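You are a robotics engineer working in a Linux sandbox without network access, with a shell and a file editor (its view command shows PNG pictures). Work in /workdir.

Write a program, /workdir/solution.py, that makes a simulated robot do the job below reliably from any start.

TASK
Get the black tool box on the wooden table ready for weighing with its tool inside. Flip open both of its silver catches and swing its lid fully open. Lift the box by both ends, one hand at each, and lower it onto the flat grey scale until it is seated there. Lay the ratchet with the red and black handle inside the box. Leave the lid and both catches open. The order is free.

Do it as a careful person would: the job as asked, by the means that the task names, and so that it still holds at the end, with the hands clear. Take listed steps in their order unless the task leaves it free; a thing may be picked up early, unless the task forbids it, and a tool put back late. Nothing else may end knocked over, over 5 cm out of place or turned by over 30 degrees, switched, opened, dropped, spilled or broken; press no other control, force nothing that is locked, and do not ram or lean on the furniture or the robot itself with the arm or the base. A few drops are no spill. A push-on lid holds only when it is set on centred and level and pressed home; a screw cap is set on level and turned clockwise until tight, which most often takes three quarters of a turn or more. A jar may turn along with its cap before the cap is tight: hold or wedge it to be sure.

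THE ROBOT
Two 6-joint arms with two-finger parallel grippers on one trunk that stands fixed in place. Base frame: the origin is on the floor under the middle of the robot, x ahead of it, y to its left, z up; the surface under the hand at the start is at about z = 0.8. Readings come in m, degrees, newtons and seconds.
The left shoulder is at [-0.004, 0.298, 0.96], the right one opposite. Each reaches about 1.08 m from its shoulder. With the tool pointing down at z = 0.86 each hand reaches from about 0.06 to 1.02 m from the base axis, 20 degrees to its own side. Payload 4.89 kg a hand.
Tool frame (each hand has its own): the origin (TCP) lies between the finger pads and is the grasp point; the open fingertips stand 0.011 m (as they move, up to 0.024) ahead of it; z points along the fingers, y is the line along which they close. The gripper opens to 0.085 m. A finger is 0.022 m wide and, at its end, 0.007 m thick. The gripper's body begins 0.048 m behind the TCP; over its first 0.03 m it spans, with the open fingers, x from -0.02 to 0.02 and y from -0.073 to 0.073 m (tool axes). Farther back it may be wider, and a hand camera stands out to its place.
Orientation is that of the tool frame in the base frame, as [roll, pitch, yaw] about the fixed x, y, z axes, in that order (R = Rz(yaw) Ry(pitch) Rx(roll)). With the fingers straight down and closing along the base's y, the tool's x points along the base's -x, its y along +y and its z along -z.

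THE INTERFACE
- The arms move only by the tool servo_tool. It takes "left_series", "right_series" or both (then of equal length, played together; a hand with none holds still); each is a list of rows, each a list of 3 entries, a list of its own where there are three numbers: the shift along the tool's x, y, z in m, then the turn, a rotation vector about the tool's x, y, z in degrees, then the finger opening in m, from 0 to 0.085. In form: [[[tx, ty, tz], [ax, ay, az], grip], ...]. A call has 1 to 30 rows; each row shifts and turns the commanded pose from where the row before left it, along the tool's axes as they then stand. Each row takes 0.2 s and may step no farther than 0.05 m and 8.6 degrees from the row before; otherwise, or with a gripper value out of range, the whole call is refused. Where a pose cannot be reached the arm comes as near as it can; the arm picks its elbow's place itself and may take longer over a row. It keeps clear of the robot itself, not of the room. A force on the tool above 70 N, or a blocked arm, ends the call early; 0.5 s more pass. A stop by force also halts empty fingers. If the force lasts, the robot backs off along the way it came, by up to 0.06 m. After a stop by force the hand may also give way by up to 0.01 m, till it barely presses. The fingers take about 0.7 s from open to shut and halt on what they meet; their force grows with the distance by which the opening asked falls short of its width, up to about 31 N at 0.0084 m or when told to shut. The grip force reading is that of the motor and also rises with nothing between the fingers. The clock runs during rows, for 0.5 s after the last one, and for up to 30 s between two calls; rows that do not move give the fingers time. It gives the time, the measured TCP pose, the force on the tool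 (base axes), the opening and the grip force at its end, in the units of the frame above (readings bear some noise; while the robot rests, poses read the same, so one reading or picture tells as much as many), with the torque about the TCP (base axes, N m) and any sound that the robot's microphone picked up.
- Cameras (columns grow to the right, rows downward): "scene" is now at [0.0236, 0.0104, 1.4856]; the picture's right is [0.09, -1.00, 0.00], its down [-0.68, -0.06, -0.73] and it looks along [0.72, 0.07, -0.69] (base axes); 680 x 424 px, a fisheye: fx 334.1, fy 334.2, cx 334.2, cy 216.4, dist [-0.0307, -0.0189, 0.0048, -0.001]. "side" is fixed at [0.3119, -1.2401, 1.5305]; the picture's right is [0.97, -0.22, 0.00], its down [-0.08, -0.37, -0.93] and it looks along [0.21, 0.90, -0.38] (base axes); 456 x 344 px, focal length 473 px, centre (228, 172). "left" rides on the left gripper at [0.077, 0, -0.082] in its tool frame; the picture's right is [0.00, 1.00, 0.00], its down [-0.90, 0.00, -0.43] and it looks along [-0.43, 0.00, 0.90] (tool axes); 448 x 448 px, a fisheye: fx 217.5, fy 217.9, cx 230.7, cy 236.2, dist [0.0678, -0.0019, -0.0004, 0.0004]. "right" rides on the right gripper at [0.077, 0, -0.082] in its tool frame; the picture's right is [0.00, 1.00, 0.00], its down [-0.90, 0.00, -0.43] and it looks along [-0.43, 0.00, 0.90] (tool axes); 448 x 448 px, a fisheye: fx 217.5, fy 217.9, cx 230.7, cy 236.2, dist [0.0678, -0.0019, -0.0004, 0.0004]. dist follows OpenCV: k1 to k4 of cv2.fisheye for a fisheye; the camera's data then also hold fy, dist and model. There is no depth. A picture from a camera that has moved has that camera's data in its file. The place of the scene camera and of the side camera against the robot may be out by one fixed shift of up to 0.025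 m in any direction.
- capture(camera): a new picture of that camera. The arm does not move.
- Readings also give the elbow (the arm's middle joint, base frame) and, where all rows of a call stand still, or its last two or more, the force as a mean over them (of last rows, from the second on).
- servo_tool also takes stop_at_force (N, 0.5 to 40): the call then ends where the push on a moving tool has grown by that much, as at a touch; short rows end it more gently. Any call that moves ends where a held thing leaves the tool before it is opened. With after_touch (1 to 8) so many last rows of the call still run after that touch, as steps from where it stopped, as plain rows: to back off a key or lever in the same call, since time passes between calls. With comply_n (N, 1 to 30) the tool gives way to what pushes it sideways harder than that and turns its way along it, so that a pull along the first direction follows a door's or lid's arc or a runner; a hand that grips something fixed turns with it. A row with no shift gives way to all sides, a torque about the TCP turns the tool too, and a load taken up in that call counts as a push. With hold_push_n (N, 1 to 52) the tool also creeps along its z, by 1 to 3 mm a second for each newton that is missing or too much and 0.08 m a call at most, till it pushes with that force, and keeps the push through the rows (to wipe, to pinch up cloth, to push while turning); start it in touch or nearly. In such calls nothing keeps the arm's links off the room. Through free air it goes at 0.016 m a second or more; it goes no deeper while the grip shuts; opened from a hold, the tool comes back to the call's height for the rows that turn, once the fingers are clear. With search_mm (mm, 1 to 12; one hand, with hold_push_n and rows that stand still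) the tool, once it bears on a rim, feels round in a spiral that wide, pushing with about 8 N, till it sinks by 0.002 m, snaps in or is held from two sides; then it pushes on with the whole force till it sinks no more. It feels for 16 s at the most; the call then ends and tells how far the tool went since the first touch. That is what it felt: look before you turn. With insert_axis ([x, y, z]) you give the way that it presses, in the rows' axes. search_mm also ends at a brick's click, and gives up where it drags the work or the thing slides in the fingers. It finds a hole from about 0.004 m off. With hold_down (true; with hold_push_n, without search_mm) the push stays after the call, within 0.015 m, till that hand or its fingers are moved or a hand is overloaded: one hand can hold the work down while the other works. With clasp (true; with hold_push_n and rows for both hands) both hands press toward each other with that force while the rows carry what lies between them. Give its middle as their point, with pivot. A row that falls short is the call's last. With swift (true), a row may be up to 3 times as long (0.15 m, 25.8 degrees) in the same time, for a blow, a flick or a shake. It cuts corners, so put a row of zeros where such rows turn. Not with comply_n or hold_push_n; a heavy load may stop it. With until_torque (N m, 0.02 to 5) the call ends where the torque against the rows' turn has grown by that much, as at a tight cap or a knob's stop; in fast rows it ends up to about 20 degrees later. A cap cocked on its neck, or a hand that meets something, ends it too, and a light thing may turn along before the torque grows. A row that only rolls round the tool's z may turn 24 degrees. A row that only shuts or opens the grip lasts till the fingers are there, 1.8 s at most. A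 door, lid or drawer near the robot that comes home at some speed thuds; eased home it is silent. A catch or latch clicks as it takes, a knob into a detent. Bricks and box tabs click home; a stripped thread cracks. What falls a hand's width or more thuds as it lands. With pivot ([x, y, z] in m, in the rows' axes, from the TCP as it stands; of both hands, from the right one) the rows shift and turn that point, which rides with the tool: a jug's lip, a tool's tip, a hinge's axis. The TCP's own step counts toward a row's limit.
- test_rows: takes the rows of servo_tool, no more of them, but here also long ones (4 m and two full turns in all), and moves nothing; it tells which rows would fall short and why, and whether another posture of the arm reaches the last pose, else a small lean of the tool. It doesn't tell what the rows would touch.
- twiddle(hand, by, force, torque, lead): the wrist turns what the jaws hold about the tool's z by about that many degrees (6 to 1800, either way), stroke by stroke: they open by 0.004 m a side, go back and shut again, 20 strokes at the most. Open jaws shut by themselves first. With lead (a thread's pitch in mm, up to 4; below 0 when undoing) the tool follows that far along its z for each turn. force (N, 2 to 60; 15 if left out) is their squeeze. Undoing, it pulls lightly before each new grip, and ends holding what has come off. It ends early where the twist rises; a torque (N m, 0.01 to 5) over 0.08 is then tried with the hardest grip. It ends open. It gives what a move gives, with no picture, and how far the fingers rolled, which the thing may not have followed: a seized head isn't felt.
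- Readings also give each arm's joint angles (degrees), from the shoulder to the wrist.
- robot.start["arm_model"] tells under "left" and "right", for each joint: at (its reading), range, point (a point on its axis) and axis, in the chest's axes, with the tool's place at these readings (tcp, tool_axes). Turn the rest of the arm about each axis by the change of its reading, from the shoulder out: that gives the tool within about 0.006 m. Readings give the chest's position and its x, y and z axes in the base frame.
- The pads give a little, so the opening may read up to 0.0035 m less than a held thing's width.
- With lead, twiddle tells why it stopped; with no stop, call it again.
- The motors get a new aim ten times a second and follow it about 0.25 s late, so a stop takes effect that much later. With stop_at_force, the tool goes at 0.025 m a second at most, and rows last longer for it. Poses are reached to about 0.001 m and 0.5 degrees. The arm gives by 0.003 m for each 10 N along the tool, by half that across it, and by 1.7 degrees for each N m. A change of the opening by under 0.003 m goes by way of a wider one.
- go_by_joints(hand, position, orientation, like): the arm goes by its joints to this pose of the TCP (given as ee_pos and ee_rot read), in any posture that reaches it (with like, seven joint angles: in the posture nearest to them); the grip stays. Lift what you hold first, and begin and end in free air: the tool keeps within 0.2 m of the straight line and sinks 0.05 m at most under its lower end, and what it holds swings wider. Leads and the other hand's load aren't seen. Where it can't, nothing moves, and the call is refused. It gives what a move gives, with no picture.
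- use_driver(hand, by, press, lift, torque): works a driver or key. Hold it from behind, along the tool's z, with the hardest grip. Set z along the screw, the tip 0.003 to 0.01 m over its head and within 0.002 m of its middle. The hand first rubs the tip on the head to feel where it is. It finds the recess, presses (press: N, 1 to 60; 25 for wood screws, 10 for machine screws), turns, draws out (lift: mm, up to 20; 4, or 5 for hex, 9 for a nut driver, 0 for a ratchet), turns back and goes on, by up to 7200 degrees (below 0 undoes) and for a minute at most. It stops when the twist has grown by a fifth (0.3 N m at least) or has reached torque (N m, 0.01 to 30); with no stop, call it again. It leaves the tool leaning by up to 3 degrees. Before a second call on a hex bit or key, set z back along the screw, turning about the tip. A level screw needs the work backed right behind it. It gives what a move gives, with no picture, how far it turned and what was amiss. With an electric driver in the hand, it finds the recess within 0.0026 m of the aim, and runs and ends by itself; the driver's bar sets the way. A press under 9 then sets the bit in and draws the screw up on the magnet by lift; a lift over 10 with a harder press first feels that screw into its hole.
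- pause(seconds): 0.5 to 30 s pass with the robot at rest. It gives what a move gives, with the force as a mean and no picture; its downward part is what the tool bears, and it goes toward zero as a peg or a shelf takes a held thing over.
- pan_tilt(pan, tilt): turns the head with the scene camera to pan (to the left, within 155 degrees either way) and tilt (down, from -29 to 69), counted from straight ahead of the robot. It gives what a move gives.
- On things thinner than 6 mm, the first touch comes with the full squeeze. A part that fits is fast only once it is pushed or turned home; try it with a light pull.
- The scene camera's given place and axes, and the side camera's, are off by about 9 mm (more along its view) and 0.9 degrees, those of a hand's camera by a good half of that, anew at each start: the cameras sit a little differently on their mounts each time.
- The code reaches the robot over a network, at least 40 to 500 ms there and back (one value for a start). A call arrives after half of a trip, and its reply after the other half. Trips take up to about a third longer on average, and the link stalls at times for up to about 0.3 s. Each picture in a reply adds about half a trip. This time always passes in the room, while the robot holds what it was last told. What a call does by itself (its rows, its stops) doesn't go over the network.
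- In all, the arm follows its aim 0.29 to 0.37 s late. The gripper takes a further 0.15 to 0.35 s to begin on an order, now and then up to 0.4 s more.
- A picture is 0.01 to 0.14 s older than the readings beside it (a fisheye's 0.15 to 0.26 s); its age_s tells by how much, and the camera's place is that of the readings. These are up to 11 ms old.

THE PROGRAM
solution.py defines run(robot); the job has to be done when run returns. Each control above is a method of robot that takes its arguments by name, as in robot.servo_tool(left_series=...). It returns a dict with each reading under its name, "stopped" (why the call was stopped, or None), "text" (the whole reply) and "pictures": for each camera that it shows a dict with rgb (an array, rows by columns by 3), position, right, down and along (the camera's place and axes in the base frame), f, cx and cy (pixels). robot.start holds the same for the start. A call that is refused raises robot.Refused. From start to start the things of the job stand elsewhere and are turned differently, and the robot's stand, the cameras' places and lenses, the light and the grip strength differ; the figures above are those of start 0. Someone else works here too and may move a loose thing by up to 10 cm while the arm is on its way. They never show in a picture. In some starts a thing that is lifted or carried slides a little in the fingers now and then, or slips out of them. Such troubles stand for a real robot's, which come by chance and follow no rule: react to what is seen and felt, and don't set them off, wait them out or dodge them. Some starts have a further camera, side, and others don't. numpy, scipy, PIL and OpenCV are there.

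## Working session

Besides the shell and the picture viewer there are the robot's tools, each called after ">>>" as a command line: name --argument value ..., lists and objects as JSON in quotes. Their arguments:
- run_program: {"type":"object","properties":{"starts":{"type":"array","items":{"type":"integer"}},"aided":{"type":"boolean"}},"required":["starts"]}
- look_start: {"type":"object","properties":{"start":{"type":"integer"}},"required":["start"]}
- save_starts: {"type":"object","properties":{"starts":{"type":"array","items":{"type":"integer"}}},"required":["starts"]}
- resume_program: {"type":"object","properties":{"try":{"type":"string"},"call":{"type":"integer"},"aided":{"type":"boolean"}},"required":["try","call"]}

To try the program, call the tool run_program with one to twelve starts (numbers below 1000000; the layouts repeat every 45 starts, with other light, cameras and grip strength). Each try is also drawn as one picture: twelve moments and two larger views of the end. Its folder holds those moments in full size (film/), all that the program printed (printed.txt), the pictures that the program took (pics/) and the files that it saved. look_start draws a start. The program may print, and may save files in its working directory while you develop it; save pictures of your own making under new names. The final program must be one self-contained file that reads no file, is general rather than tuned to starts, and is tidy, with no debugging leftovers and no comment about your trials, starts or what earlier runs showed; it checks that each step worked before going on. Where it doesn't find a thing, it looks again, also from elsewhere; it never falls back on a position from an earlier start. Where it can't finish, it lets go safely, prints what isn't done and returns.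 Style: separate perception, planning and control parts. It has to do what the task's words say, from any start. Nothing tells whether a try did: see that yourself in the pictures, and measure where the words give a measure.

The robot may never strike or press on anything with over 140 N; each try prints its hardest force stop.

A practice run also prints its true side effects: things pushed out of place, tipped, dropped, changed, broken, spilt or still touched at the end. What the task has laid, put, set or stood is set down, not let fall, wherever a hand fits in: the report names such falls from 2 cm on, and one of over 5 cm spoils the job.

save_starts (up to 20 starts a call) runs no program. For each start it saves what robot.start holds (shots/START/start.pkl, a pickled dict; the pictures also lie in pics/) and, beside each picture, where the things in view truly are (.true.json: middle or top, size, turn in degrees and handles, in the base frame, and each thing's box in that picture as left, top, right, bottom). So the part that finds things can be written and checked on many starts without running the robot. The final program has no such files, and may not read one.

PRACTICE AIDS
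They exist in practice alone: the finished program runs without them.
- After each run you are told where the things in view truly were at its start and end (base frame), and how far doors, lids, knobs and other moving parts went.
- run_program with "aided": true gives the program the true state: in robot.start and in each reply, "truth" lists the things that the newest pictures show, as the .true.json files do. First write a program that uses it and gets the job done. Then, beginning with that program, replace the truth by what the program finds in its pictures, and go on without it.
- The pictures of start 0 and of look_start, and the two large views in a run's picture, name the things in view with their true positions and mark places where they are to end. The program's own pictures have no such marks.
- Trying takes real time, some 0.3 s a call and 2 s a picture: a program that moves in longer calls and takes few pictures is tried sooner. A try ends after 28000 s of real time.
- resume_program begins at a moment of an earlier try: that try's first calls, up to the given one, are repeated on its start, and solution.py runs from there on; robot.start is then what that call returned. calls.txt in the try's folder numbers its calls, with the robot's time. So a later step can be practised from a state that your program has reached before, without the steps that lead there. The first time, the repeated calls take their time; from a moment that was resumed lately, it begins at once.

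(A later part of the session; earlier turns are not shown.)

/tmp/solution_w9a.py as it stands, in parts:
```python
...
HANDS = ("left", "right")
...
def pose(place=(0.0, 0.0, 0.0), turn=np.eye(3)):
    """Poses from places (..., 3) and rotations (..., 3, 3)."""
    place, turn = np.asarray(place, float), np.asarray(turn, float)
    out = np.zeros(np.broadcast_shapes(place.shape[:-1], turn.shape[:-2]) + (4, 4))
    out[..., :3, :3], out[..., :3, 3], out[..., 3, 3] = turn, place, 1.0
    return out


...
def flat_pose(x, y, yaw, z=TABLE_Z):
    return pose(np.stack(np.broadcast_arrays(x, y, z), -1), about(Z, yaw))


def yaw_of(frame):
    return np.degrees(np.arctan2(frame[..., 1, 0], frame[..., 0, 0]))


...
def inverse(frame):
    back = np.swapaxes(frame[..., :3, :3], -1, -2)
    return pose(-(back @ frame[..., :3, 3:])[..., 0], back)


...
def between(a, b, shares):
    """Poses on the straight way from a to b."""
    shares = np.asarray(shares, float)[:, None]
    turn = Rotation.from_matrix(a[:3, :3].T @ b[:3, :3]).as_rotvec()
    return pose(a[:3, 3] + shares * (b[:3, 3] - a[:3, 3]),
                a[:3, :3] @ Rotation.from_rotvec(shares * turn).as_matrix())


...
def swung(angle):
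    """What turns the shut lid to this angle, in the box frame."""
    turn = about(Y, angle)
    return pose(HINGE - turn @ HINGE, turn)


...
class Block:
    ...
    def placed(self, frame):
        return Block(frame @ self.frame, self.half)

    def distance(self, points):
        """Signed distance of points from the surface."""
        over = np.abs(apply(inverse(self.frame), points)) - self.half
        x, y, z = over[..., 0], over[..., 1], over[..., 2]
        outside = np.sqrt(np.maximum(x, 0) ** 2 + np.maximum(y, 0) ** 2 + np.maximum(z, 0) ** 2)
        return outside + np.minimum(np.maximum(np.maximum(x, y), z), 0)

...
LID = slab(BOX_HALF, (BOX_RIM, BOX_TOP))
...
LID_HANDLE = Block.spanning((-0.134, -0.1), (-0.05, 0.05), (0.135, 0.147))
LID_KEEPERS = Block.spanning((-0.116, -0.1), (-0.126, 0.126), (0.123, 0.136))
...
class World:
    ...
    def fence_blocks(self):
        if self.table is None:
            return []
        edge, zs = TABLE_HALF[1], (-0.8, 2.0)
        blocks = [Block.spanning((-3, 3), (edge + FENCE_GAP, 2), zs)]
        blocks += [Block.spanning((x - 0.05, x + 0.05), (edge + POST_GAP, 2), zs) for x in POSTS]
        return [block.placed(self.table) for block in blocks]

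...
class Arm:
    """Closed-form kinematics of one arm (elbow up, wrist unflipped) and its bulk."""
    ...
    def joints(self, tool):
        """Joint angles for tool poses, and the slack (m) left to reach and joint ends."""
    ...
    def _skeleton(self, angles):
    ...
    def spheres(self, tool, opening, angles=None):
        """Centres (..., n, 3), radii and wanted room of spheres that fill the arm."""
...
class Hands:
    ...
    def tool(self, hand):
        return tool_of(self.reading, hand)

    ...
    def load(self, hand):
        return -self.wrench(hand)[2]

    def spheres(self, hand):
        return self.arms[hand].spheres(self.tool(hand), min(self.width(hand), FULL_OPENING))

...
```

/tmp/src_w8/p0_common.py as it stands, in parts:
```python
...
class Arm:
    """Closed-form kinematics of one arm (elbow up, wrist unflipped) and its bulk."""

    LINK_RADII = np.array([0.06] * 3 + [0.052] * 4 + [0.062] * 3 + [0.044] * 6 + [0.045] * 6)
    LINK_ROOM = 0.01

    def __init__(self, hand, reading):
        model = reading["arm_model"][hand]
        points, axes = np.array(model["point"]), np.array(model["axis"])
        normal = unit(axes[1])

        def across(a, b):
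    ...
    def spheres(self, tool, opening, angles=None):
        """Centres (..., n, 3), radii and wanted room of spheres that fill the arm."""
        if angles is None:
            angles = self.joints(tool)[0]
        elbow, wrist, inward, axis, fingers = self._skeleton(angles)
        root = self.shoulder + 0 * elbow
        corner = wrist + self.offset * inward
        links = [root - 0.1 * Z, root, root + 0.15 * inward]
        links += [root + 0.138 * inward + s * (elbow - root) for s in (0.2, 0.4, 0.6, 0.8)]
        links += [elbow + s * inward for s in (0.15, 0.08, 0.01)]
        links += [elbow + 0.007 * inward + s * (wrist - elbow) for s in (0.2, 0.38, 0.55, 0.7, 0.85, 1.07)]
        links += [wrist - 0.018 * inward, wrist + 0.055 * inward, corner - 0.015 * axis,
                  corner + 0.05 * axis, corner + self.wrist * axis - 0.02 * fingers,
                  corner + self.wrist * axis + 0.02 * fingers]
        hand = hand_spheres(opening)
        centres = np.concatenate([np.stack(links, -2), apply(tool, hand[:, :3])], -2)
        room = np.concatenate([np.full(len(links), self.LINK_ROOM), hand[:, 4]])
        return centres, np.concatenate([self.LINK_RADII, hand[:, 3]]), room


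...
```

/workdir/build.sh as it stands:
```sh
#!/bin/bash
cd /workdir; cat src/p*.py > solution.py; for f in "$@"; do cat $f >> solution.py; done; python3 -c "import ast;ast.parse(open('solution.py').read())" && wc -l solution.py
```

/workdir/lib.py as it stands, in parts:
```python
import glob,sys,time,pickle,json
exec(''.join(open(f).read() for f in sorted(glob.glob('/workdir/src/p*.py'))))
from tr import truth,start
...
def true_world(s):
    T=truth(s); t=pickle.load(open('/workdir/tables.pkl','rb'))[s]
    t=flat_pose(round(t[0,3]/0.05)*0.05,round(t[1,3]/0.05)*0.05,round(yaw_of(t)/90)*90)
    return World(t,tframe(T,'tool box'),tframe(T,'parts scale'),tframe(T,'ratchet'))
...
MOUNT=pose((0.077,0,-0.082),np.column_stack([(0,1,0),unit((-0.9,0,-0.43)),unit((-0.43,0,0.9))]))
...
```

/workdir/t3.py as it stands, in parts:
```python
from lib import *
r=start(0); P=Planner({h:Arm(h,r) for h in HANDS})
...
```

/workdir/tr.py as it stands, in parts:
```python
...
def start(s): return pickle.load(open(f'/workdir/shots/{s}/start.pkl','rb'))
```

```bash
cd /workdir; cat > t41.py <<'E'
exec(open('lib.py').read())
r=start(1125); arms={h:Arm(h,r) for h in HANDS}; arm=arms['left']
p=json.load(open('runs/028_start117/pics/133_left.json'))
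eye=pose(p['position'],np.column_stack([p['right'],p['down'],p['along']])); tool=eye@inverse(MOUNT); print(tool[:3,3])
def boxof(l,r_):
    l,r_=np.array(l),np.array(r_); yaw=np.degrees(np.arctan2(*(r_-l)[1::-1]))-90
    return flat_pose(*((l+r_)/2)[:2],yaw,0.847)@pose((-0.037,0,0))
end=boxof((0.701,0.401,0.951),(0.311,0.332,0.95)); tool[:3,3]=(0.701,0.401,0.951); hold=inverse(end)@tool; print(hold, end[:3,3], yaw_of(end))
w=true_world(117%45)
a=boxof((0.656,0.398,0.951),(0.344,0.155,0.952)); b=boxof((0.683,0.403,0.951),(0.321,0.242,0.951))
for box in [*between(a,b,np.linspace(0,1,5)),end]:
    t=box@hold; ang=arm.joints(t)[0]; elbow,wrist,inward,axis,fingers=arm._skeleton(ang)
    c,ra,_=arm.spheres(t,0.004)
    out=[]
    for nm,bl in (('lid',LID),('handle',LID_HANDLE),('keep',LID_KEEPERS)):
        lid=bl.placed(swung(105)).placed(box)
        s=np.arange(-0.03,0.14,0.005); d=lid.distance(wrist+s[:,None]*inward); f=np.arange(0,1.12,0.01); e=lid.distance(elbow+0.007*inward+f[:,None]*(wrist-elbow))
        g=(lid.distance(c)-ra)[3:22]
        out.append('%s wrist %.3f@%.3f fore %.3f@%.2f model %.3f@%d'%(nm,d.min(),s[d.argmin()],e.min(),f[e.argmin()],g.min(),g.argmin()+3))
    print(' | '.join(out),'fence %.3f'%min((bl.distance(c)-ra)[3:].min() for bl in w.fence_blocks()))
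E
python3 t41.py; sed -n 344,520p src/p2_planning.py
```

```text
[0.6991 0.4005 1.0382]
[[ 0.8663  0.0029  0.4997  0.037 ]
 [ 0.0026 -1.      0.0013 -0.198 ]
 [ 0.4996  0.0002 -0.8662  0.104 ]
 [ 0.      0.      0.      1.    ]] [0.5124 0.3301 0.847 ] 100.03312055433116
lid wrist 0.061@-0.030 fore 0.068@0.80 model 0.014@5 | handle wrist 0.178@0.020 fore 0.065@0.57 model 0.021@12 | keep wrist 0.110@-0.020 fore 0.059@0.75 model 0.016@13 fence 0.085
lid wrist 0.056@-0.030 fore 0.068@0.80 model 0.017@5 | handle wrist 0.169@0.005 fore 0.061@0.59 model 0.019@12 | keep wrist 0.100@-0.030 fore 0.060@0.74 model 0.017@13 fence 0.088
lid wrist 0.053@-0.030 fore 0.068@0.80 model 0.018@16 | handle wrist 0.161@-0.010 fore 0.060@0.61 model 0.019@12 | keep wrist 0.090@-0.030 fore 0.061@0.73 model 0.018@13 fence 0.090
lid wrist 0.052@-0.030 fore 0.070@0.79 model 0.017@16 | handle wrist 0.151@-0.025 fore 0.064@0.62 model 0.022@12 | keep wrist 0.081@-0.030 fore 0.064@0.72 model 0.020@13 fence 0.092
lid wrist 0.052@-0.030 fore 0.072@0.79 model 0.017@16 | handle wrist 0.141@-0.030 fore 0.069@0.61 model 0.026@12 | keep wrist 0.073@-0.030 fore 0.067@0.71 model 0.023@13 fence 0.094
lid wrist 0.058@-0.030 fore 0.091@0.84 model 0.024@16 | handle wrist 0.109@-0.030 fore 0.101@0.63 model 0.058@13 | keep wrist 0.062@-0.030 fore 0.092@0.75 model 0.028@16 fence 0.103
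            if len(found) >= count and found[count - 1][0] <= bounds[some[0]]:
                break
            totals = bounds[some] + strain(self.ease(hand, tools[some], opening, room).min(1))
            found = sorted(found + [pair for pair in zip(totals, some) if np.isfinite(pair[0])])
        return found[:count]

    def choose(self, ways, frame, room, hands=HANDS):
        return cheapest([Choice(cost, hand, ways.tools[index]) for hand in hands
                         for cost, index in self.ranked(hand, frame @ ways.tools, ways.costs, ways.opening,
                                                        replace(room, other_arm=self.parked[self.other(hand)]))],
                        Choice())

    def catch(self, world, side):
        return self.choose(self.catch_ways[side], world.box, Room(self.surroundings(world, [f"catch{side:+d}"])))

    def lid(self, world):
        blocks, best = self.surroundings(world, ["lid", "handle"]), Choice()
        for ways, angles in self.lid_ways:
            if ways.costs.min() < best.cost:
                room = Room(blocks, [LID], world.box @ swung(angles))
                best = cheapest([best, self.choose(ways, world.box, room)], None)
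        return best

    def opening_cost(self, world):
        catches = sum(self.catch(world, side).cost for side in {1, -1} - world.open_catches)
        return catches + (self.lid(replace(world, open_catches=frozenset((1, -1)))).cost if np.isfinite(catches) else 0)

    def lay(self, world, hand, hold):
        """Where in the box this hand can lay the ratchet that it holds so."""
        beds, costs = self.beds
        down = beds @ hold
        tools = np.stack([shifted(down, (BOX_RIM + 0.035) * Z), down, raised(down, HOVER + 0.022)], 1)
        room = Room(self.surroundings(world, ["ratchet", "floor"]), other_arm=self.parked[self.other(hand)])
        found = self.ranked(hand, world.box @ tools, costs, RATCHET_OPENING, room)
        return cheapest([Choice(cost, hand, tools[index], beds[index]) for cost, index in found], Choice())

    def picks(self, world, hand):
        """The ways (cost, tools) in which this hand can take the ratchet up."""
        ways = self.ratchet_ways
        room = Room(self.surroundings(world, ["ratchet", "floor"]), other_arm=self.parked[self.other(hand)])
        return [(cost, ways.tools[index])
                for cost, index in self.ranked(hand, world.ratchet @ ways.tools, ways.costs, ways.opening, room, 10)]

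    def ratchet(self, world):
        """How to take the ratchet so that the same hold also lays it in the box."""
        best = Choice()
        for hand in HANDS:
            for cost, tools in self.picks(world, hand):
                if cost < best.cost:
                    laying = self.lay(world, hand, tools[1])
                    best = cheapest([best, Choice(cost + laying.cost, hand, tools, laying.goal)], None)
        return best

    def drag(self, world):
        """How to slide the ratchet into the open, if it lies where no hand can take it up."""
        def picking_cost(ratchet):
            return min((cost for hand in HANDS for cost, _ in self.picks(replace(world, ratchet=ratchet), hand)),
                       default=np.inf)

        best = Choice()
        if world.ratchet_inside or np.isfinite(picking_cost(world.ratchet)):
            return best
        room = Room(self.surroundings(world, ["ratchet"]))
        for goal in drag_goals(world):
            shift = apply(inverse(world.ratchet), goal[:3, 3])
            cost = picking_cost(goal) + 5 * np.linalg.norm(shift)
            if cost < best.cost:
                choice = self.choose(drag_ways(shift), world.ratchet, room)
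                best = cheapest([best, replace(choice, cost=cost + choice.cost)], None)
        return best

    def lookout(self, world, hand, target, earlier=()):
        """A pose from which the hand's camera looks down on the target, turned unlike earlier ones."""
        around = np.arange(0, 360, 30)
        heading, tilt, roll, distance = combinations(around, (5, 20, 35, 50), around, (0.34, 0.42))
        turn = about(Z, heading) @ leaning(tilt, 0 * tilt, roll - heading)
        tools = pose(target - (turn @ CAMERA_PLACE) - distance[:, None] * (turn @ CAMERA_AIM), turn)
        costs = (tilt / 35) ** 2 + distance + (self.arms[hand].joints(tools)[0][:, 5] / 250) ** 2
        for tool in earlier:
            costs += 1.5 * (1 + turn[:, :, 0] @ tool[:3, 0])
        costs[tools[:, 2, 3] < TABLE_Z + HOVER + 0.04] = np.inf
        blocks = [Block(block.frame, block.half + 0.015) for block in self.surroundings(world)]
        room = Room(blocks, other_arm=self.parked[self.other(hand)])
        found = self.ranked(hand, tools[:, None], costs, FULL_OPENING, room)
        return tools[found[0][1]] if found else None

    def travel(self, hand, start, goal, opening, room):
        """Tool poses through free air, joint by joint and by way of up to two more poses."""
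        arm = self.arms[hand]
        lifted = [shifted(end, rise * Z + pull * unit((arm.shoulder - end[:3, 3]) * (1, 1, 0)))
                  for end in (start, goal) for rise, pull in ((0.07, 0), (0.16, 0), (0.07, 0.1), (0.16, 0.2))]
        high = pose(lattice((0.3, 0.45, 0.6), arm.side * np.array((-0.05, 0.12, 0.29)), 1.28), DOWN)
        nodes, slack = arm.joints(np.concatenate([[start, goal], lifted, high]))
        nodes[-len(high):, 5] = nodes[:2, 5].mean()
        nodes = np.concatenate([nodes[:2], nodes[2:][slack[2:] > 0]])
        centres, radii, wanted = arm.spheres(np.stack([start, goal]), opening)
        lowest = (centres[..., 2] - radii - 3 * wanted)[:, len(Arm.LINK_RADII):].min()
        room = replace(room, floor=min(room.floor, lowest - 0.02))
        least = min(0.0, self.ease(hand, np.stack([start, goal]), opening, room).min() - 0.2)

        def leg(first, second):
            count = int(np.abs(nodes[second] - nodes[first]).max() / 2.5) + 2
            return np.linspace(nodes[first], nodes[second], count)

        @functools.cache
        def is_free(first, second, width):
            tools = arm.tool_pose(leg(first, second))
            if width and room.load is not None and not on_table(room.table, tools[:, :3, 3]).all():
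                return False
            from_ends = np.linalg.norm(tools[:, None, :3, 3] - [start[:3, 3], goal[:3, 3]], axis=-1).min(1)
            extra = np.clip(0.3 * (from_ends - 0.02), 0, width)
            return self.ease(hand, tools, opening, room, leg(first, second), extra).min() >= least

        chains = [(0, *vias, 1) for count in range(3) for vias in itertools.permutations(range(2, len(nodes)), count)]
        chains.sort(key=lambda chain: np.linalg.norm(np.diff(nodes[list(chain)], axis=0) * JOINT_WEIGHTS, axis=1).sum())
        for width, chain in itertools.product((0.035, 0.012, 0.0), chains):
            if all(is_free(*pair, width) for pair in itertools.pairwise(chain)):
                return thinned(arm.tool_pose(np.concatenate([leg(*pair) for pair in itertools.pairwise(chain)])))
        return None

    def box_is_clear(self, world, frames):
        """For poses of the box, whether it stays off the fence and the robot's trunk."""
        parts = [BODY, LID.placed(swung(world.lid)), catch_block(1, True), catch_block(-1, True)]
        points = apply(frames, np.concatenate([part.surface_points(0.1) for part in parts]))
        clear = points[..., 0].min(-1) > 0.08
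        for block in HEAD + world.fence_blocks():
            clear &= block.distance(points).min(-1) > 0.015
        for arm in self.arms.values():
            clear &= np.linalg.norm((points - arm.shoulder)[..., :2], axis=-1).min(-1) > 0.1
        return clear

    def carry(self, world, goal):
        """How both hands take the box to the goal: pinching its end walls, or clasping it while it is shut."""
        best = Carry()
        for pair, base, slides in holds_for(world, may_slide=is_on_table(goal)):
            way = route(world.box, goal, slides)
            base += 2.0 * (not world.ratchet_inside and not stays_off(way, RATCHET, world.ratchet, 0.0).all())
            if base >= best.cost or not self.box_is_clear(world, way[1:]).all():
                continue
            if slides and not has_room(world, way[1:]).all():
                continue
            frames, steps = np.concatenate([way[:1], way, way[-1:]]), [0] + [2] * len(way) + [0]
            room = Room(self.surroundings(world, ["box", "ratchet"]), world.box_blocks(), frames)
            tools = [frames @ ways.tools[:, steps] for ways in pair]
            ranks = [self.ranked(hand, own, ways.costs, ways.opening, room, 6)
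                     for hand, own, ways in zip(HANDS, tools, pair)]
            for picks in itertools.product(*ranks):
                cost = base + picks[0][0] + picks[1][0]
                if cost < best.cost:
                    bulk = [self.arms[hand].spheres(own[index], ways.opening)
                            for hand, own, ways, (_, index) in zip(HANDS, tools, pair, picks)]
                    holds = {hand: ways.tools[index] for hand, ways, (_, index) in zip(HANDS, pair, picks)}
                    cost += strain((gap_between(*bulk).min() - 0.02) / 0.04)
                    best = cheapest([best, Carry(cost, holds, slides)], None)
        return best


@dataclass
class Step:
    kind: str                   # "open", "ratchet" or "carry"
    goal: np.ndarray = None     # of a carry onto the scale: in the scale's frame
    onto_scale: bool = False


@dataclass
class Plan:
    cost: float = np.inf
    steps: list = ()


class Strategy:
    """Finds the order of the steps, and a first stop for a box that stands awkwardly.

    The box passes three phases: shut, open, and open with the ratchet in it.
    Its poses are numbered: where it stands, the stops, then the seats on the
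    scale. All plans are rated by hopeful costs; the steps of the best one are
    planned in full, which corrects their costs, till a good plan holds up.
```

```bash
cd /workdir; rm -rf /tmp/src_w9; cp -r src /tmp/src_w9; mkdir -p /tmp/alt; cp src/* /tmp/alt/; python3 - <<'E'
p='/tmp/alt/p0_common.py'; s=open(p).read()
s=s.replace("[0.062] * 3 + [0.044] * 6 + [0.045] * 6)","[0.062] * 3 + [0.05] * 9 + [0.045] * 4)")
s=s.replace("""        links += [wrist - 0.018 * inward, wrist + 0.055 * inward, corner - 0.015 * axis,
                  corner + 0.05 * axis, corner + self.wrist * axis - 0.02 * fingers,
                  corner + self.wrist * axis + 0.02 * fingers]
""","""        links += [wrist + s * inward for s in (-0.018, 0.02, 0.06)]
        links += [corner - 0.015 * axis, corner + 0.05 * axis]
        links += [corner + self.wrist * axis + s * fingers for s in (-0.02, 0.02)]
""")
open(p,'w').write(s)
E
diff src/p0_common.py /tmp/alt/p0_common.py; sed 's#/workdir/src/#/tmp/alt/#' lib.py > libalt.py; sed 's/from lib /from libalt /' t3.py > t3alt.py
(OMP_NUM_THREADS=1 python3 t3.py > /tmp/t3_old.txt 2>&1 &); OMP_NUM_THREADS=1 timeout 570 python3 t3alt.py > /tmp/t3_alt.txt 2>&1; wc -l /tmp/t3_old.txt /tmp/t3_alt.txt
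```

```text
319c319
<     LINK_RADII = np.array([0.06] * 3 + [0.052] * 4 + [0.062] * 3 + [0.044] * 6 + [0.045] * 6)
---
>     LINK_RADII = np.array([0.06] * 3 + [0.052] * 4 + [0.062] * 3 + [0.05] * 9 + [0.045] * 4)
404,406c404,406
<         links += [wrist - 0.018 * inward, wrist + 0.055 * inward, corner - 0.015 * axis,
<                   corner + 0.05 * axis, corner + self.wrist * axis - 0.02 * fingers,
<                   corner + self.wrist * axis + 0.02 * fingers]
---
>         links += [wrist + s * inward for s in (-0.018, 0.02, 0.06)]
>         links += [corner - 0.015 * axis, corner + 0.05 * axis]
>         links += [corner + self.wrist * axis + s * fingers for s in (-0.02, 0.02)]
   45 /tmp/t3_old.txt
   43 /tmp/t3_alt.txt
   88 total
```

```bash
cd /workdir; python3 - <<'E'
import re
a=open('/tmp/t3_old.txt').read().splitlines(); b=open('/tmp/t3_alt.txt').read().splitlines()
def key(l): return re.sub(r'\[\d+\.\d( \d+\.\d \d+\.\d)?','[',re.sub(r' (\d+\.\d|inf)\(n.*','',l))
for x,y in zip(a,b):
    if key(x)!=key(y): print('-',x);print('+',y)
print(a[43:])
E
```

```text
-  1 0.75  0.27   59 SLIDE[7.3 L0,0R18,-0→0.71,0.10,30] open[0.0 0.0 0.4@103] rat[0.0] pinch[1.8 L40,0R20,0→S 0.39,0.22,97] inf(n63 c123) 9.7(n851 c180) inf(n434 c717) 58s
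+  1 0.75  0.27   59 SLIDE[7.4 L-19,-14R18,-0→0.66,0.00,60] open[0.0 0.0 0.3@103] rat[0.0] pinch[1.7 L40,0R20,0→S 0.39,0.22,97] inf(n63 c118) 10.0(n851 c202) inf(n415 c667) 60s
-  3 0.83  0.15   32 open[0.0 0.0 1.1@103] rat[0.0] pinch[2.6 L30,10R40,0→S 0.47,0.10,106] 3.8(n63 c6) 1s
+  3 0.83  0.15   32 open[0.0 0.0 1.1@103] rat[0.0] pinch[2.8 L40,10R40,0→S 0.47,0.10,98] 4.0(n63 c9) 2s
-  5 0.74 -0.01 -102 open[0.4 0.0 1.1@103] pinch[4.8 L50,20R30,-10→0.66,0.25,-15] rat[0.4] pinch[2.4 L0,10R30,-10→S 0.38,0.20,-66] 20.7(n63 c64) 9.5(n1078 c203) 7.6(n844 c306) 52s
+  5 0.74 -0.01 -102 SLIDE[6.6 L49,21R-19,14→0.61,-0.15,-15] open[0.0 0.0 0.3@103] rat[0.4] pinch[1.6 L0,0R-10,10→S 0.38,0.20,-59] 21.4(n63 c73) 9.7(n1077 c211) 8.3(n814 c400) 52s
-  7 0.79  0.12    6 open[0.0 0.0 0.9@103] pinch[1.0 L0,0R10,0→0.76,0.05,0] rat[0.0] pinch[4.7 L0,10R-20,20→S 0.48,0.43,-71] inf(n63 c5) 7.5(n501 c63) 5.9(n488 c45) 15s
+  7 0.79  0.12    6 open[0.0 0.0 0.9@103] pinch[1.1 L10,0R10,0→0.81,0.15,-15] rat[0.0] pinch[4.7 L0,10R-20,20→S 0.48,0.43,-71] inf(n63 c3) 7.7(n499 c66) 5.9(n482 c41) 13s
-  8 0.93 -0.17   85 SLIDE[6.3 L-21,-28R18,-0→0.81,-0.05,30] open[0.0 0.0 1.2@103] rat[0.2] pinch[6.9 L30,-20R30,20→S 0.96,0.18,-9] inf(n63 c0) 27.3(n111 c62) inf(n63 c0) 27.8(n235 c67) inf(n187 c0) 30.3(n748 c251) inf(n187 c0) 15s
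+  8 0.93 -0.17   85 SLIDE[6.3 L-21,-28R18,-0→0.81,-0.05,30] open[0.0 0.0 1.4@103] rat[0.2] pinch[6.3 L20,-10R30,20→S 0.96,0.16,-2] inf(n63 c0) 29.5(n111 c89) inf(n63 c0) 28.6(n235 c81) inf(n187 c0) 30.3(n748 c253) inf(n187 c0) 17s
- 10 0.66  0.14 -177 clasp[2.5 L0,0R-0,-28→0.61,-0.05,120] open[0.0 0.0 0.3@103] rat[0.0] pinch[2.2 L10,10R0,0→S 0.32,0.07,168] 17.8(n63 c6) 5.5(n1486 c161) 42s
+ 10 0.66  0.14 -177 clasp[2.4 L0,0R-0,-28→0.66,0.05,135] open[0.0 0.4 0.5@103] rat[0.0] pinch[1.8 L10,10R0,0→S 0.32,0.07,168] 17.9(n63 c6) 5.3(n1485 c116) 36s
- 11 0.81  0.24  -90 SLIDE[6.7 L0,0R-21,28→0.81,0.05,-30] open[0.0 0.0 1.2@103] rat[0.2] pinch[1.4 L30,0R0,0→S 0.42,0.19,-1] inf(n63 c5) 10.4(n263 c38) 9s
+ 11 0.81  0.24  -90 SLIDE[6.7 L0,0R-28,0→0.81,0.10,-60] open[0.0 0.0 0.9@103] pinch[2.0 L30,10R0,0→S 0.42,0.19,-8] rat[0.2] inf(n63 c5) 10.7(n261 c51) 13s
- 13 0.82  0.10 -153 clasp[1.9 L0,18R-30,-28→0.61,0.25,-165] open[0.0 0.0 1.3@103] rat[1.6] pinch[1.6 L20,0R20,0→S 0.41,0.03,161] 18.6(n63 c32) 6.8(n982 c196) 38s
+ 13 0.82  0.10 -153 clasp[1.9 L0,18R-30,-28→0.66,0.25,150] open[0.0 0.0 2.3@103] rat[0.2] pinch[1.8 L20,10R0,0→S 0.41,0.03,154] 18.6(n63 c27) 6.6(n979 c157) 33s
- 19 0.91  0.25   -2 open[0.0 0.0 1.7@95] pinch[2.3 L20,10R50,0→0.41,0.10,0] rat[0.0] pinch[4.0 L-10,20R0,0→S 0.57,0.39,-24] inf(n63 c8) inf(n63 c8) 7.0(n496 c25) 5s
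+ 19 0.91  0.25   -2 open[0.0 0.0 1.7@95] pinch[2.3 L20,10R50,0→0.41,0.10,0] rat[0.0] pinch[3.1 L-10,20R0,0→S 0.57,0.37,-24] inf(n63 c6) inf(n63 c6) 17.2(n475 c85) inf(n187 c16) 8.3(n599 c26) 11s
- 23 0.69  0.04   85 open[0.0 0.1 0.8@103] rat[0.0] pinch[2.5 L30,10R30,-10→S 0.33,0.10,81] 3.4(n63 c4) 1s
+ 23 0.69  0.04   85 open[0.0 0.1 0.8@103] rat[0.0] pinch[2.5 L40,0R40,-10→S 0.33,0.10,81] 3.4(n63 c4) 1s
- 27 0.85  0.07 -154 clasp[1.9 L0,18R-30,-18→0.56,0.00,-120] open[0.0 0.0 0.3@103] pinch[6.3 L10,-20R10,-20→S 0.53,0.33,-140] rat[0.4] inf(n63 c20) 18.1(n854 c145) 12.1(n978 c42) 12.4(n4686 c55) 57s
+ 27 0.85  0.07 -154 clasp[2.0 L0,18R-30,-18→0.51,0.05,105] open[0.0 0.0 0.3@103] rat[0.0] pinch[2.8 L30,10R40,0→S 0.51,0.33,78] inf(n63 c20) 19.2(n851 c219) 19.2(n975 c447) inf(n4667 c422) 93s
- 30 0.84  0.25   29 clasp[4.4 L30,-10R45,28→0.71,0.20,15] open[0.0 0.0 0.4@103] pinch[1.0 L0,0R10,0→S 0.48,0.07,-12] rat[0.4] 6.8(n63 c12) 6.6(n239 c61) 6s
+ 30 0.84  0.25   29 clasp[4.8 L45,-10R45,28→0.71,0.20,15] open[0.0 0.0 0.4@103] pinch[1.0 L0,0R10,0→S 0.48,0.07,-12] rat[0.4] 7.1(n63 c15) 6.9(n236 c64) 7s
- 37 0.81  0.09   86 SLIDE[6.0 L-28,0R18,-0→0.71,-0.10,60] open[0.0 0.0 0.4@103] rat[0.0] pinch[1.9 L40,0R30,0→S 0.46,0.17,96] inf(n63 c0) 8.8(n523 c38) inf(n63 c0) 8s
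+ 37 0.81  0.09   86 SLIDE[6.1 L-29,-13R18,-0→0.71,-0.10,30] open[0.0 0.0 0.4@103] rat[0.0] pinch[1.0 L0,0R0,0→S 0.47,0.18,-47] inf(n63 c0) 8.9(n521 c43) inf(n63 c0) 13s
['43 0.91  0.30   21 clasp[5.2 L30,-10R60,28→0.71,0.10,-30] open[0.0 0.0 0.4@103] rat[0.0] pinch[1.8 L0,10R0,10→S 0.57,0.43,-52] inf(n63 c15) 7.6(n425 c118) inf(n63 c0) 13s', '44 0.90  0.23  144 SLIDE[7.3 L-28,0R33,-55→0.90,0.11,152] clasp[3.8 L-45,10R-0,-28→S 0.56,-0.01,118] open[0.0 0.0 0.3@103] rat[0.0] inf(n63 c0) 12.8(n291 c61) 12.8(n415 c61) 12.8(n1393 c46) 20s']
```

```bash
cd /workdir; diff -r src /tmp/src_w9 && ./build.sh; awk 'length>120' solution.py | wc -l; grep -n -i "truth\|open(\|pickle\|start [0-9]\|debug\|TODO" solution.py; grep -n "print(" solution.py; python3 -m pyflakes solution.py 2>&1 | head; md5sum solution.py
```

```text
2290 solution.py
0
2274:                    print("The open box stands on the scale with the ratchet in it.")
2276:                        print("It lies over the scale's button.")
2279:                    print("No safe way to go on was found within the arms' reach.")
2282:                print(f"Setback: {setback}.")
2286:        print("Not done: " + ", ".join(self.undone() or ["the last check"]) + ".")
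python3.13: No module named pyflakes
4cafd89eb9c3bc6756d2458526631313  solution.py
```

>>> run_program --starts '[144,145,146,147,148,149,150,151,152,153,154,155]'

```text
start 144: the program ran to its end; ended at 384 s after 139 calls; force stops 0; side effects: none; picture: runs/046_start144/film.png
truly, at the start (base frame, m): left tool box catch middle [1.03, 0.074, 0.918], turned to 0.0 degrees (shut 0.0, open 80.0); right tool box catch middle [0.952, 0.319, 0.918], turned to 0.0 degrees (shut 0.0, open 80.0); tool box lid middle [0.889, 0.164, 0.952], turned to -0.0 degrees (shut 0.0, open 105.0); tool box middle [0.885, 0.163, 0.86], turned -162.0 degrees; parts scale middle [0.598, 0.118, 0.809], turned -89.0 degrees; ratchet middle [0.379, -0.325, 0.816], turned 179.0 degrees
truly, at the end (base frame, m): left tool box catch middle [0.786, 0.073, 0.905], turned to 80.0 degrees (shut 0.0, open 80.0); right tool box catch middle [0.607, 0.309, 0.905], turned to 80.0 degrees (shut 0.0, open 80.0); tool box lid middle [0.481, 0.028, 1.033], turned to 105.0 degrees (shut 0.0, open 105.0); tool box middle [0.608, 0.124, 0.878], turned -143.0 degrees; parts scale middle [0.598, 0.118, 0.809], turned -89.0 degrees; ratchet middle [0.637, 0.101, 0.838], turned 142.0 degrees; inside of the tool box top [0.608, 0.124, 0.821], turned -143.0 degrees
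truly, parts that move: left tool box catch turns from 0 (shut) to 80 (open) degrees: 0 at the start, 0 to 80 on the way, 80 at the end; right tool box catch turns from 0 (shut) to 80 (open) degrees: 0 at the start, 0 to 80 on the way, 80 at the end; tool box lid turns from 0 (shut) to 105 (open) degrees: -0 at the start, -0 to 105 on the way, 105 at the end; parts scale tare button slides from 0 (shut) to 2 (open) mm: -0 at the start, -0 to -0 on the way, -0 at the end
Setback: the ratchet is not where it was.
The open box stands on the scale with the ratchet in it.

start 145: the program ran to its end; ended at 380 s after 129 calls; force stops 0; side effects: none; picture: runs/046_start145/film.png
truly, at the start (base frame, m): left tool box catch middle [0.777, 0.022, 0.918], turned to 0.0 degrees (shut 0.0, open 80.0); right tool box catch middle [0.764, 0.279, 0.918], turned to 0.0 degrees (shut 0.0, open 80.0); tool box lid middle [0.664, 0.145, 0.952], turned to -0.0 degrees (shut 0.0, open 105.0); tool box middle [0.66, 0.145, 0.86], turned -177.0 degrees; parts scale middle [0.307, 0.071, 0.809], turned -140.0 degrees; ratchet middle [0.346, -0.166, 0.816], turned 137.0 degrees
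truly, at the end (base frame, m): left tool box catch middle [0.392, -0.102, 0.905], turned to 80.0 degrees (shut 0.0, open 80.0); right tool box catch middle [0.458, 0.187, 0.905], turned to 80.0 degrees (shut 0.0, open 80.0); tool box lid middle [0.162, 0.102, 1.033], turned to 105.0 degrees (shut 0.0, open 105.0); tool box middle [0.317, 0.067, 0.878], turned 167.0 degrees; parts scale middle [0.307, 0.071, 0.809], turned -140.0 degrees; ratchet middle [0.329, 0.098, 0.838], turned -104.0 degrees; inside of the tool box top [0.317, 0.067, 0.821], turned 167.0 degrees
truly, parts that move: left tool box catch turns from 0 (shut) to 80 (open) degrees: 0 at the start, 0 to 80 on the way, 80 at the end; right tool box catch turns from 0 (shut) to 80 (open) degrees: 0 at the start, 0 to 80 on the way, 80 at the end; tool box lid turns from 0 (shut) to 105 (open) degrees: -0 at the start, -0 to 105 on the way, 105 at the end; parts scale tare button slides from 0 (shut) to 2 (open) mm: -0 at the start, -0 to -0 on the way, -0 at the end
The open box stands on the scale with the ratchet in it.

start 146: the program ran to its end; ended at 323 s after 121 calls; force stops 0; side effects: none; picture: runs/046_start146/film.png
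truly, at the start (base frame, m): left tool box catch middle [0.937, 0.352, 0.918], turned to 0.0 degrees (shut 0.0, open 80.0); right tool box catch middle [0.68, 0.353, 0.918], turned to 0.0 degrees (shut 0.0, open 80.0); tool box lid middle [0.808, 0.246, 0.952], turned to -0.0 degrees (shut 0.0, open 105.0); tool box middle [0.808, 0.242, 0.86], turned -90.0 degrees; parts scale middle [0.428, 0.192, 0.809], turned 52.0 degrees; ratchet middle [0.705, -0.27, 0.816], turned 105.0 degrees
truly, at the end (base frame, m): left tool box catch middle [0.326, 0.354, 0.905], turned to 80.0 degrees (shut 0.0, open 80.0); right tool box catch middle [0.287, 0.06, 0.905], turned to 80.0 degrees (shut 0.0, open 80.0); tool box lid middle [0.574, 0.171, 1.033], turned to 105.0 degrees (shut 0.0, open 105.0); tool box middle [0.416, 0.192, 0.878], turned -8.0 degrees; parts scale middle [0.428, 0.192, 0.809], turned 52.0 degrees; ratchet middle [0.412, 0.165, 0.838], turned -98.0 degrees; inside of the tool box top [0.416, 0.192, 0.821], turned -8.0 degrees
truly, parts that move: left tool box catch turns from 0 (shut) to 80 (open) degrees: 0 at the start, 0 to 80 on the way, 80 at the end; right tool box catch turns from 0 (shut) to 80 (open) degrees: 0 at the start, 0 to 80 on the way, 80 at the end; tool box lid turns from 0 (shut) to 105 (open) degrees: -0 at the start, -0 to 105 on the way, 105 at the end; parts scale tare button slides from 0 (shut) to 2 (open) mm: -0 at the start, -0 to -0 on the way, -0 at the end
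The open box stands on the scale with the ratchet in it.

start 147: the program ran to its end; ended at 283 s after 101 calls; force stops 0; side effects: none; picture: runs/046_start147/film.png
truly, at the start (base frame, m): left tool box catch middle [0.573, -0.041, 0.918], turned to 0.0 degrees (shut 0.0, open 80.0); right tool box catch middle [0.545, -0.296, 0.918], turned to 0.0 degrees (shut 0.0, open 80.0); tool box lid middle [0.665, -0.181, 0.952], turned to -0.0 degrees (shut 0.0, open 105.0); tool box middle [0.669, -0.181, 0.86], turned -6.0 degrees; parts scale middle [0.34, -0.182, 0.809], turned -138.0 degrees; ratchet middle [0.368, -0.37, 0.816], turned -177.0 degrees
truly, at the end (base frame, m): left tool box catch middle [0.27, -0.017, 0.905], turned to 80.0 degrees (shut 0.0, open 80.0); right tool box catch middle [0.214, -0.309, 0.905], turned to 80.0 degrees (shut 0.0, open 80.0); tool box lid middle [0.507, -0.214, 1.033], turned to 105.0 degrees (shut 0.0, open 105.0); tool box middle [0.351, -0.184, 0.878], turned -11.0 degrees; parts scale middle [0.34, -0.182, 0.809], turned -138.0 degrees; ratchet middle [0.344, -0.221, 0.838], turned 79.0 degrees; inside of the tool box top [0.351, -0.184, 0.821], turned -11.0 degrees
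truly, parts that move: left tool box catch turns from 0 (shut) to 80 (open) degrees: 0 at the start, 0 to 80 on the way, 80 at the end; right tool box catch turns from 0 (shut) to 80 (open) degrees: 0 at the start, 0 to 80 on the way, 80 at the end; tool box lid turns from 0 (shut) to 105 (open) degrees: -0 at the start, -0 to 105 on the way, 105 at the end; parts scale tare button slides from 0 (shut) to 2 (open) mm: -0 at the start, -0 to -0 on the way, -0 at the end
The open box stands on the scale with the ratchet in it.

start 148: the program ran to its end; ended at 353 s after 135 calls; force stops 0; side effects: none; picture: runs/046_start148/film.png
truly, at the start (base frame, m): left tool box catch middle [0.978, 0.04, 0.918], turned to 0.0 degrees (shut 0.0, open 80.0); right tool box catch middle [0.859, 0.268, 0.918], turned to 0.0 degrees (shut 0.0, open 80.0); tool box lid middle [0.823, 0.105, 0.952], turned to -0.0 degrees (shut 0.0, open 105.0); tool box middle [0.82, 0.103, 0.86], turned -153.0 degrees; parts scale middle [0.399, 0.038, 0.809], turned -154.0 degrees; ratchet middle [0.435, -0.176, 0.816], turned -13.0 degrees
truly, at the end (base frame, m): left tool box catch middle [0.42, -0.157, 0.905], turned to 80.0 degrees (shut 0.0, open 80.0); right tool box catch middle [0.584, 0.09, 0.905], turned to 80.0 degrees (shut 0.0, open 80.0); tool box lid middle [0.278, 0.116, 1.033], turned to 105.0 degrees (shut 0.0, open 105.0); tool box middle [0.41, 0.028, 0.878], turned 146.0 degrees; parts scale middle [0.399, 0.038, 0.809], turned -154.0 degrees; ratchet middle [0.374, -0.024, 0.838], turned 57.0 degrees; inside of the tool box top [0.41, 0.028, 0.821], turned 146.0 degrees
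truly, parts that move: left tool box catch turns from 0 (shut) to 80 (open) degrees: 0 at the start, 0 to 80 on the way, 80 at the end; right tool box catch turns from 0 (shut) to 80 (open) degrees: 0 at the start, 0 to 80 on the way, 80 at the end; tool box lid turns from 0 (shut) to 105 (open) degrees: -0 at the start, -0 to 105 on the way, 105 at the end; parts scale tare button slides from 0 (shut) to 2 (open) mm: -0 at the start, -0 to -0 on the way, -0 at the end
The open box stands on the scale with the ratchet in it.

start 149: the program ran to its end; ended at 349 s after 129 calls; force stops 0; side effects: none; picture: runs/046_start149/film.png
truly, at the start (base frame, m): left tool box catch middle [0.797, 0.247, 0.918], turned to 0.0 degrees (shut 0.0, open 80.0); right tool box catch middle [0.882, 0.004, 0.918], turned to 0.0 degrees (shut 0.0, open 80.0); tool box lid middle [0.94, 0.161, 0.952], turned to -0.0 degrees (shut 0.0, open 105.0); tool box middle [0.944, 0.162, 0.86], turned 19.0 degrees; parts scale middle [0.662, 0.475, 0.809], turned 171.0 degrees; ratchet middle [0.457, 0.053, 0.816], turned -30.0 degrees
truly, at the end (base frame, m): left tool box catch middle [0.708, 0.648, 0.905], turned to 80.0 degrees (shut 0.0, open 80.0); right tool box catch middle [0.49, 0.447, 0.905], turned to 80.0 degrees (shut 0.0, open 80.0); tool box lid middle [0.782, 0.349, 1.033], turned to 105.0 degrees (shut 0.0, open 105.0); tool box middle [0.674, 0.466, 0.878], turned -47.0 degrees; parts scale middle [0.662, 0.475, 0.809], turned 171.0 degrees; ratchet middle [0.647, 0.441, 0.838], turned 43.0 degrees; inside of the tool box top [0.674, 0.466, 0.821], turned -47.0 degrees
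truly, parts that move: left tool box catch turns from 0 (shut) to 80 (open) degrees: 0 at the start, 0 to 80 on the way, 80 at the end; right tool box catch turns from 0 (shut) to 80 (open) degrees: 0 at the start, 0 to 80 on the way, 80 at the end; tool box lid turns from 0 (shut) to 105 (open) degrees: -0 at the start, -0 to 105 on the way, 105 at the end; parts scale tare button slides from 0 (shut) to 2 (open) mm: -0 at the start, -0 to -0 on the way, -0 at the end
The open box stands on the scale with the ratchet in it.

start 150: the program ran to its end; ended at 424 s after 137 calls; force stops 0; side effects: none; picture: runs/046_start150/film.png
truly, at the start (base frame, m): left tool box catch middle [1.057, 0.166, 0.918], turned to 0.0 degrees (shut 0.0, open 80.0); right tool box catch middle [1.071, 0.422, 0.918], turned to 0.0 degrees (shut 0.0, open 80.0); tool box lid middle [0.957, 0.3, 0.952], turned to -0.0 degrees (shut 0.0, open 105.0); tool box middle [0.953, 0.3, 0.86], turned 177.0 degrees; parts scale middle [0.639, 0.37, 0.809], turned 65.0 degrees; ratchet middle [0.555, -0.024, 0.816], turned 74.0 degrees
truly, at the end (base frame, m): left tool box catch middle [0.729, 0.217, 0.905], turned to 80.0 degrees (shut 0.0, open 80.0); right tool box catch middle [0.747, 0.513, 0.905], turned to 80.0 degrees (shut 0.0, open 80.0); tool box lid middle [0.469, 0.381, 1.033], turned to 105.0 degrees (shut 0.0, open 105.0); tool box middle [0.628, 0.372, 0.878], turned 177.0 degrees; parts scale middle [0.639, 0.37, 0.809], turned 65.0 degrees; ratchet middle [0.625, 0.343, 0.838], turned -93.0 degrees; inside of the tool box top [0.628, 0.372, 0.821], turned 177.0 degrees
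truly, parts that move: left tool box catch turns from 0 (shut) to 80 (open) degrees: 0 at the start, 0 to 80 on the way, 80 at the end; right tool box catch turns from 0 (shut) to 80 (open) degrees: 0 at the start, 0 to 80 on the way, 80 at the end; tool box lid turns from 0 (shut) to 105 (open) degrees: -0 at the start, -0 to 105 on the way, 105 at the end; parts scale tare button slides from 0 (shut) to 2 (open) mm: -0 at the start, -0 to -0 on the way, -0 at the end
The open box stands on the scale with the ratchet in it.

start 151: the program ran to its end; ended at 272 s after 96 calls; force stops 0; side effects: none; picture: runs/046_start151/film.png
truly, at the start (base frame, m): left tool box catch middle [0.756, 0.13, 0.918], turned to 0.0 degrees (shut 0.0, open 80.0); right tool box catch middle [0.749, -0.127, 0.918], turned to 0.0 degrees (shut 0.0, open 80.0); tool box lid middle [0.859, -0.001, 0.952], turned to -0.0 degrees (shut 0.0, open 105.0); tool box middle [0.863, -0.001, 0.86], turned -2.0 degrees; parts scale middle [0.581, -0.102, 0.809], turned -108.0 degrees; ratchet middle [0.701, -0.329, 0.816], turned -95.0 degrees
truly, at the end (base frame, m): left tool box catch middle [0.452, 0.021, 0.905], turned to 80.0 degrees (shut 0.0, open 80.0); right tool box catch middle [0.515, -0.268, 0.905], turned to 80.0 degrees (shut 0.0, open 80.0); tool box lid middle [0.747, -0.066, 1.033], turned to 105.0 degrees (shut 0.0, open 105.0); tool box middle [0.592, -0.1, 0.878], turned 12.0 degrees; parts scale middle [0.581, -0.102, 0.809], turned -108.0 degrees; ratchet middle [0.599, -0.095, 0.838], turned -93.0 degrees; inside of the tool box top [0.592, -0.1, 0.821], turned 12.0 degrees
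truly, parts that move: left tool box catch turns from 0 (shut) to 80 (open) degrees: 0 at the start, 0 to 80 on the way, 80 at the end; right tool box catch turns from 0 (shut) to 80 (open) degrees: 0 at the start, 0 to 80 on the way, 80 at the end; tool box lid turns from 0 (shut) to 105 (open) degrees: -0 at the start, -0 to 105 on the way, 105 at the end; parts scale tare button slides from 0 (shut) to 2 (open) mm: -0 at the start, -0 to -0 on the way, -0 at the end
The open box stands on the scale with the ratchet in it.

start 152: the program ran to its end; ended at 321 s after 127 calls; force stops 0; side effects: none; picture: runs/046_start152/film.png
truly, at the start (base frame, m): left tool box catch middle [0.763, -0.183, 0.918], turned to 0.0 degrees (shut 0.0, open 80.0); right tool box catch middle [1.012, -0.246, 0.918], turned to 0.0 degrees (shut 0.0, open 80.0); tool box lid middle [0.914, -0.111, 0.952], turned to -0.0 degrees (shut 0.0, open 105.0); tool box middle [0.915, -0.107, 0.86], turned 76.0 degrees; parts scale middle [0.934, 0.196, 0.809], turned 16.0 degrees; ratchet middle [0.665, 0.272, 0.816], turned -64.0 degrees
truly, at the end (base frame, m): left tool box catch middle [0.847, 0.376, 0.905], turned to 80.0 degrees (shut 0.0, open 80.0); right tool box catch middle [0.769, 0.09, 0.905], turned to 80.0 degrees (shut 0.0, open 80.0); tool box lid middle [1.068, 0.162, 1.033], turned to 105.0 degrees (shut 0.0, open 105.0); tool box middle [0.915, 0.204, 0.878], turned -15.0 degrees; parts scale middle [0.934, 0.196, 0.809], turned 16.0 degrees; ratchet middle [0.925, 0.23, 0.838], turned 76.0 degrees; inside of the tool box top [0.915, 0.204, 0.821], turned -15.0 degrees
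truly, parts that move: left tool box catch turns from 0 (shut) to 80 (open) degrees: 0 at the start, 0 to 80 on the way, 80 at the end; right tool box catch turns from 0 (shut) to 80 (open) degrees: 0 at the start, 0 to 80 on the way, 80 at the end; tool box lid turns from 0 (shut) to 105 (open) degrees: -0 at the start, -0 to 105 on the way, 105 at the end; parts scale tare button slides from 0 (shut) to 2 (open) mm: -0 at the start, -0 to -0 on the way, -0 at the end
The open box stands on the scale with the ratchet in it.

start 153: the program ran to its end; ended at 41 s after 15 calls; force stops 0; side effects: none; picture: runs/046_start153/film.png
truly, at the start (base frame, m): left tool box catch middle [0.834, -0.319, 0.918], turned to 0.0 degrees (shut 0.0, open 80.0); right tool box catch middle [0.906, -0.073, 0.918], turned to 0.0 degrees (shut 0.0, open 80.0); tool box lid middle [0.768, -0.166, 0.952], turned to -0.0 degrees (shut 0.0, open 105.0); tool box middle [0.764, -0.165, 0.86], turned 164.0 degrees; parts scale middle [1.115, -0.296, 0.809], turned -110.0 degrees; ratchet middle [0.983, 0.115, 0.816], turned 72.0 degrees
truly, at the end (base frame, m): left tool box catch middle [0.834, -0.319, 0.918], turned to 0.0 degrees (shut 0.0, open 80.0); right tool box catch middle [0.906, -0.073, 0.918], turned to 0.0 degrees (shut 0.0, open 80.0); tool box lid middle [0.768, -0.166, 0.952], turned to -0.0 degrees (shut 0.0, open 105.0); tool box middle [0.764, -0.165, 0.86], turned 164.0 degrees; parts scale middle [1.115, -0.296, 0.809], turned -110.0 degrees; ratchet middle [0.983, 0.115, 0.816], turned 72.0 degrees
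truly, parts that move: left tool box catch turns from 0 (shut) to 80 (open) degrees: 0 at the start, 0 to 0 on the way, 0 at the end; right tool box catch turns from 0 (shut) to 80 (open) degrees: 0 at the start, 0 to 0 on the way, 0 at the end; tool box lid turns from 0 (shut) to 105 (open) degrees: -0 at the start, -0 to -0 on the way, -0 at the end
No safe way to go on was found within the arms' reach.
Not done: both catches open, the lid open, the ratchet in the box, the box on the scale.

start 154: the program ran to its end; ended at 334 s after 133 calls; force stops 0; side effects: none; picture: runs/046_start154/film.png
truly, at the start (base frame, m): left tool box catch middle [0.8, 0.385, 0.918], turned to 0.0 degrees (shut 0.0, open 80.0); right tool box catch middle [0.791, 0.128, 0.918], turned to 0.0 degrees (shut 0.0, open 80.0); tool box lid middle [0.902, 0.253, 0.952], turned to -0.0 degrees (shut 0.0, open 105.0); tool box middle [0.906, 0.253, 0.86], turned -2.0 degrees; parts scale middle [0.56, 0.393, 0.809], turned -129.0 degrees; ratchet middle [0.76, -0.204, 0.816], turned -98.0 degrees; parts scale tare button middle [0.459, 0.405, 0.819], slid to -0.0 (shut 0.0, open 0.002)
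truly, at the end (base frame, m): left tool box catch middle [0.536, 0.566, 0.905], turned to 80.0 degrees (shut 0.0, open 80.0); right tool box catch middle [0.412, 0.297, 0.905], turned to 80.0 degrees (shut 0.0, open 80.0); tool box lid middle [0.719, 0.319, 1.033], turned to 105.0 degrees (shut 0.0, open 105.0); tool box middle [0.575, 0.385, 0.878], turned -25.0 degrees; parts scale middle [0.56, 0.393, 0.809], turned -129.0 degrees; ratchet middle [0.559, 0.353, 0.838], turned 66.0 degrees; inside of the tool box top [0.574, 0.385, 0.821], turned -25.0 degrees
truly, parts that move: left tool box catch turns from 0 (shut) to 80 (open) degrees: 0 at the start, 0 to 80 on the way, 80 at the end; right tool box catch turns from 0 (shut) to 80 (open) degrees: 0 at the start, 0 to 80 on the way, 80 at the end; tool box lid turns from 0 (shut) to 105 (open) degrees: -0 at the start, -0 to 105 on the way, 105 at the end; parts scale tare button slides from 0 (shut) to 2 (open) mm: -0 at the start, -0 to -0 on the way, -0 at the end
The open box stands on the scale with the ratchet in it.

start 155: the program ran to its end; ended at 284 s after 119 calls; force stops 0; side effects: none; picture: runs/046_start155/film.png
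truly, at the start (base frame, m): left tool box catch middle [0.762, 0.261, 0.918], turned to 0.0 degrees (shut 0.0, open 80.0); right tool box catch middle [0.739, 0.006, 0.918], turned to 0.0 degrees (shut 0.0, open 80.0); tool box lid middle [0.857, 0.124, 0.952], turned to -0.0 degrees (shut 0.0, open 105.0); tool box middle [0.861, 0.124, 0.86], turned -5.0 degrees; parts scale middle [0.522, 0.235, 0.809], turned 99.0 degrees; ratchet middle [0.592, -0.154, 0.816], turned 124.0 degrees
truly, at the end (base frame, m): left tool box catch middle [0.339, 0.302, 0.905], turned to 80.0 degrees (shut 0.0, open 80.0); right tool box catch middle [0.49, 0.047, 0.905], turned to 80.0 degrees (shut 0.0, open 80.0); tool box lid middle [0.647, 0.312, 1.033], turned to 105.0 degrees (shut 0.0, open 105.0); tool box middle [0.51, 0.231, 0.878], turned 31.0 degrees; parts scale middle [0.522, 0.235, 0.809], turned 99.0 degrees; ratchet middle [0.527, 0.202, 0.838], turned 120.0 degrees; inside of the tool box top [0.51, 0.231, 0.821], turned 31.0 degrees
truly, parts that move: left tool box catch turns from 0 (shut) to 80 (open) degrees: 0 at the start, 0 to 80 on the way, 80 at the end; right tool box catch turns from 0 (shut) to 80 (open) degrees: 0 at the start, 0 to 80 on the way, 80 at the end; tool box lid turns from 0 (shut) to 105 (open) degrees: -0 at the start, -0 to 105 on the way, 105 at the end; parts scale tare button slides from 0 (shut) to 2 (open) mm: -0 at the start, -0 to -0 on the way, -0 at the end
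Setback: a move was stopped: stopped in row 11 (left hand): the held thing left the tool; the commanded pose is now the measured one.
The open box stands on the scale with the ratchet in it.
```

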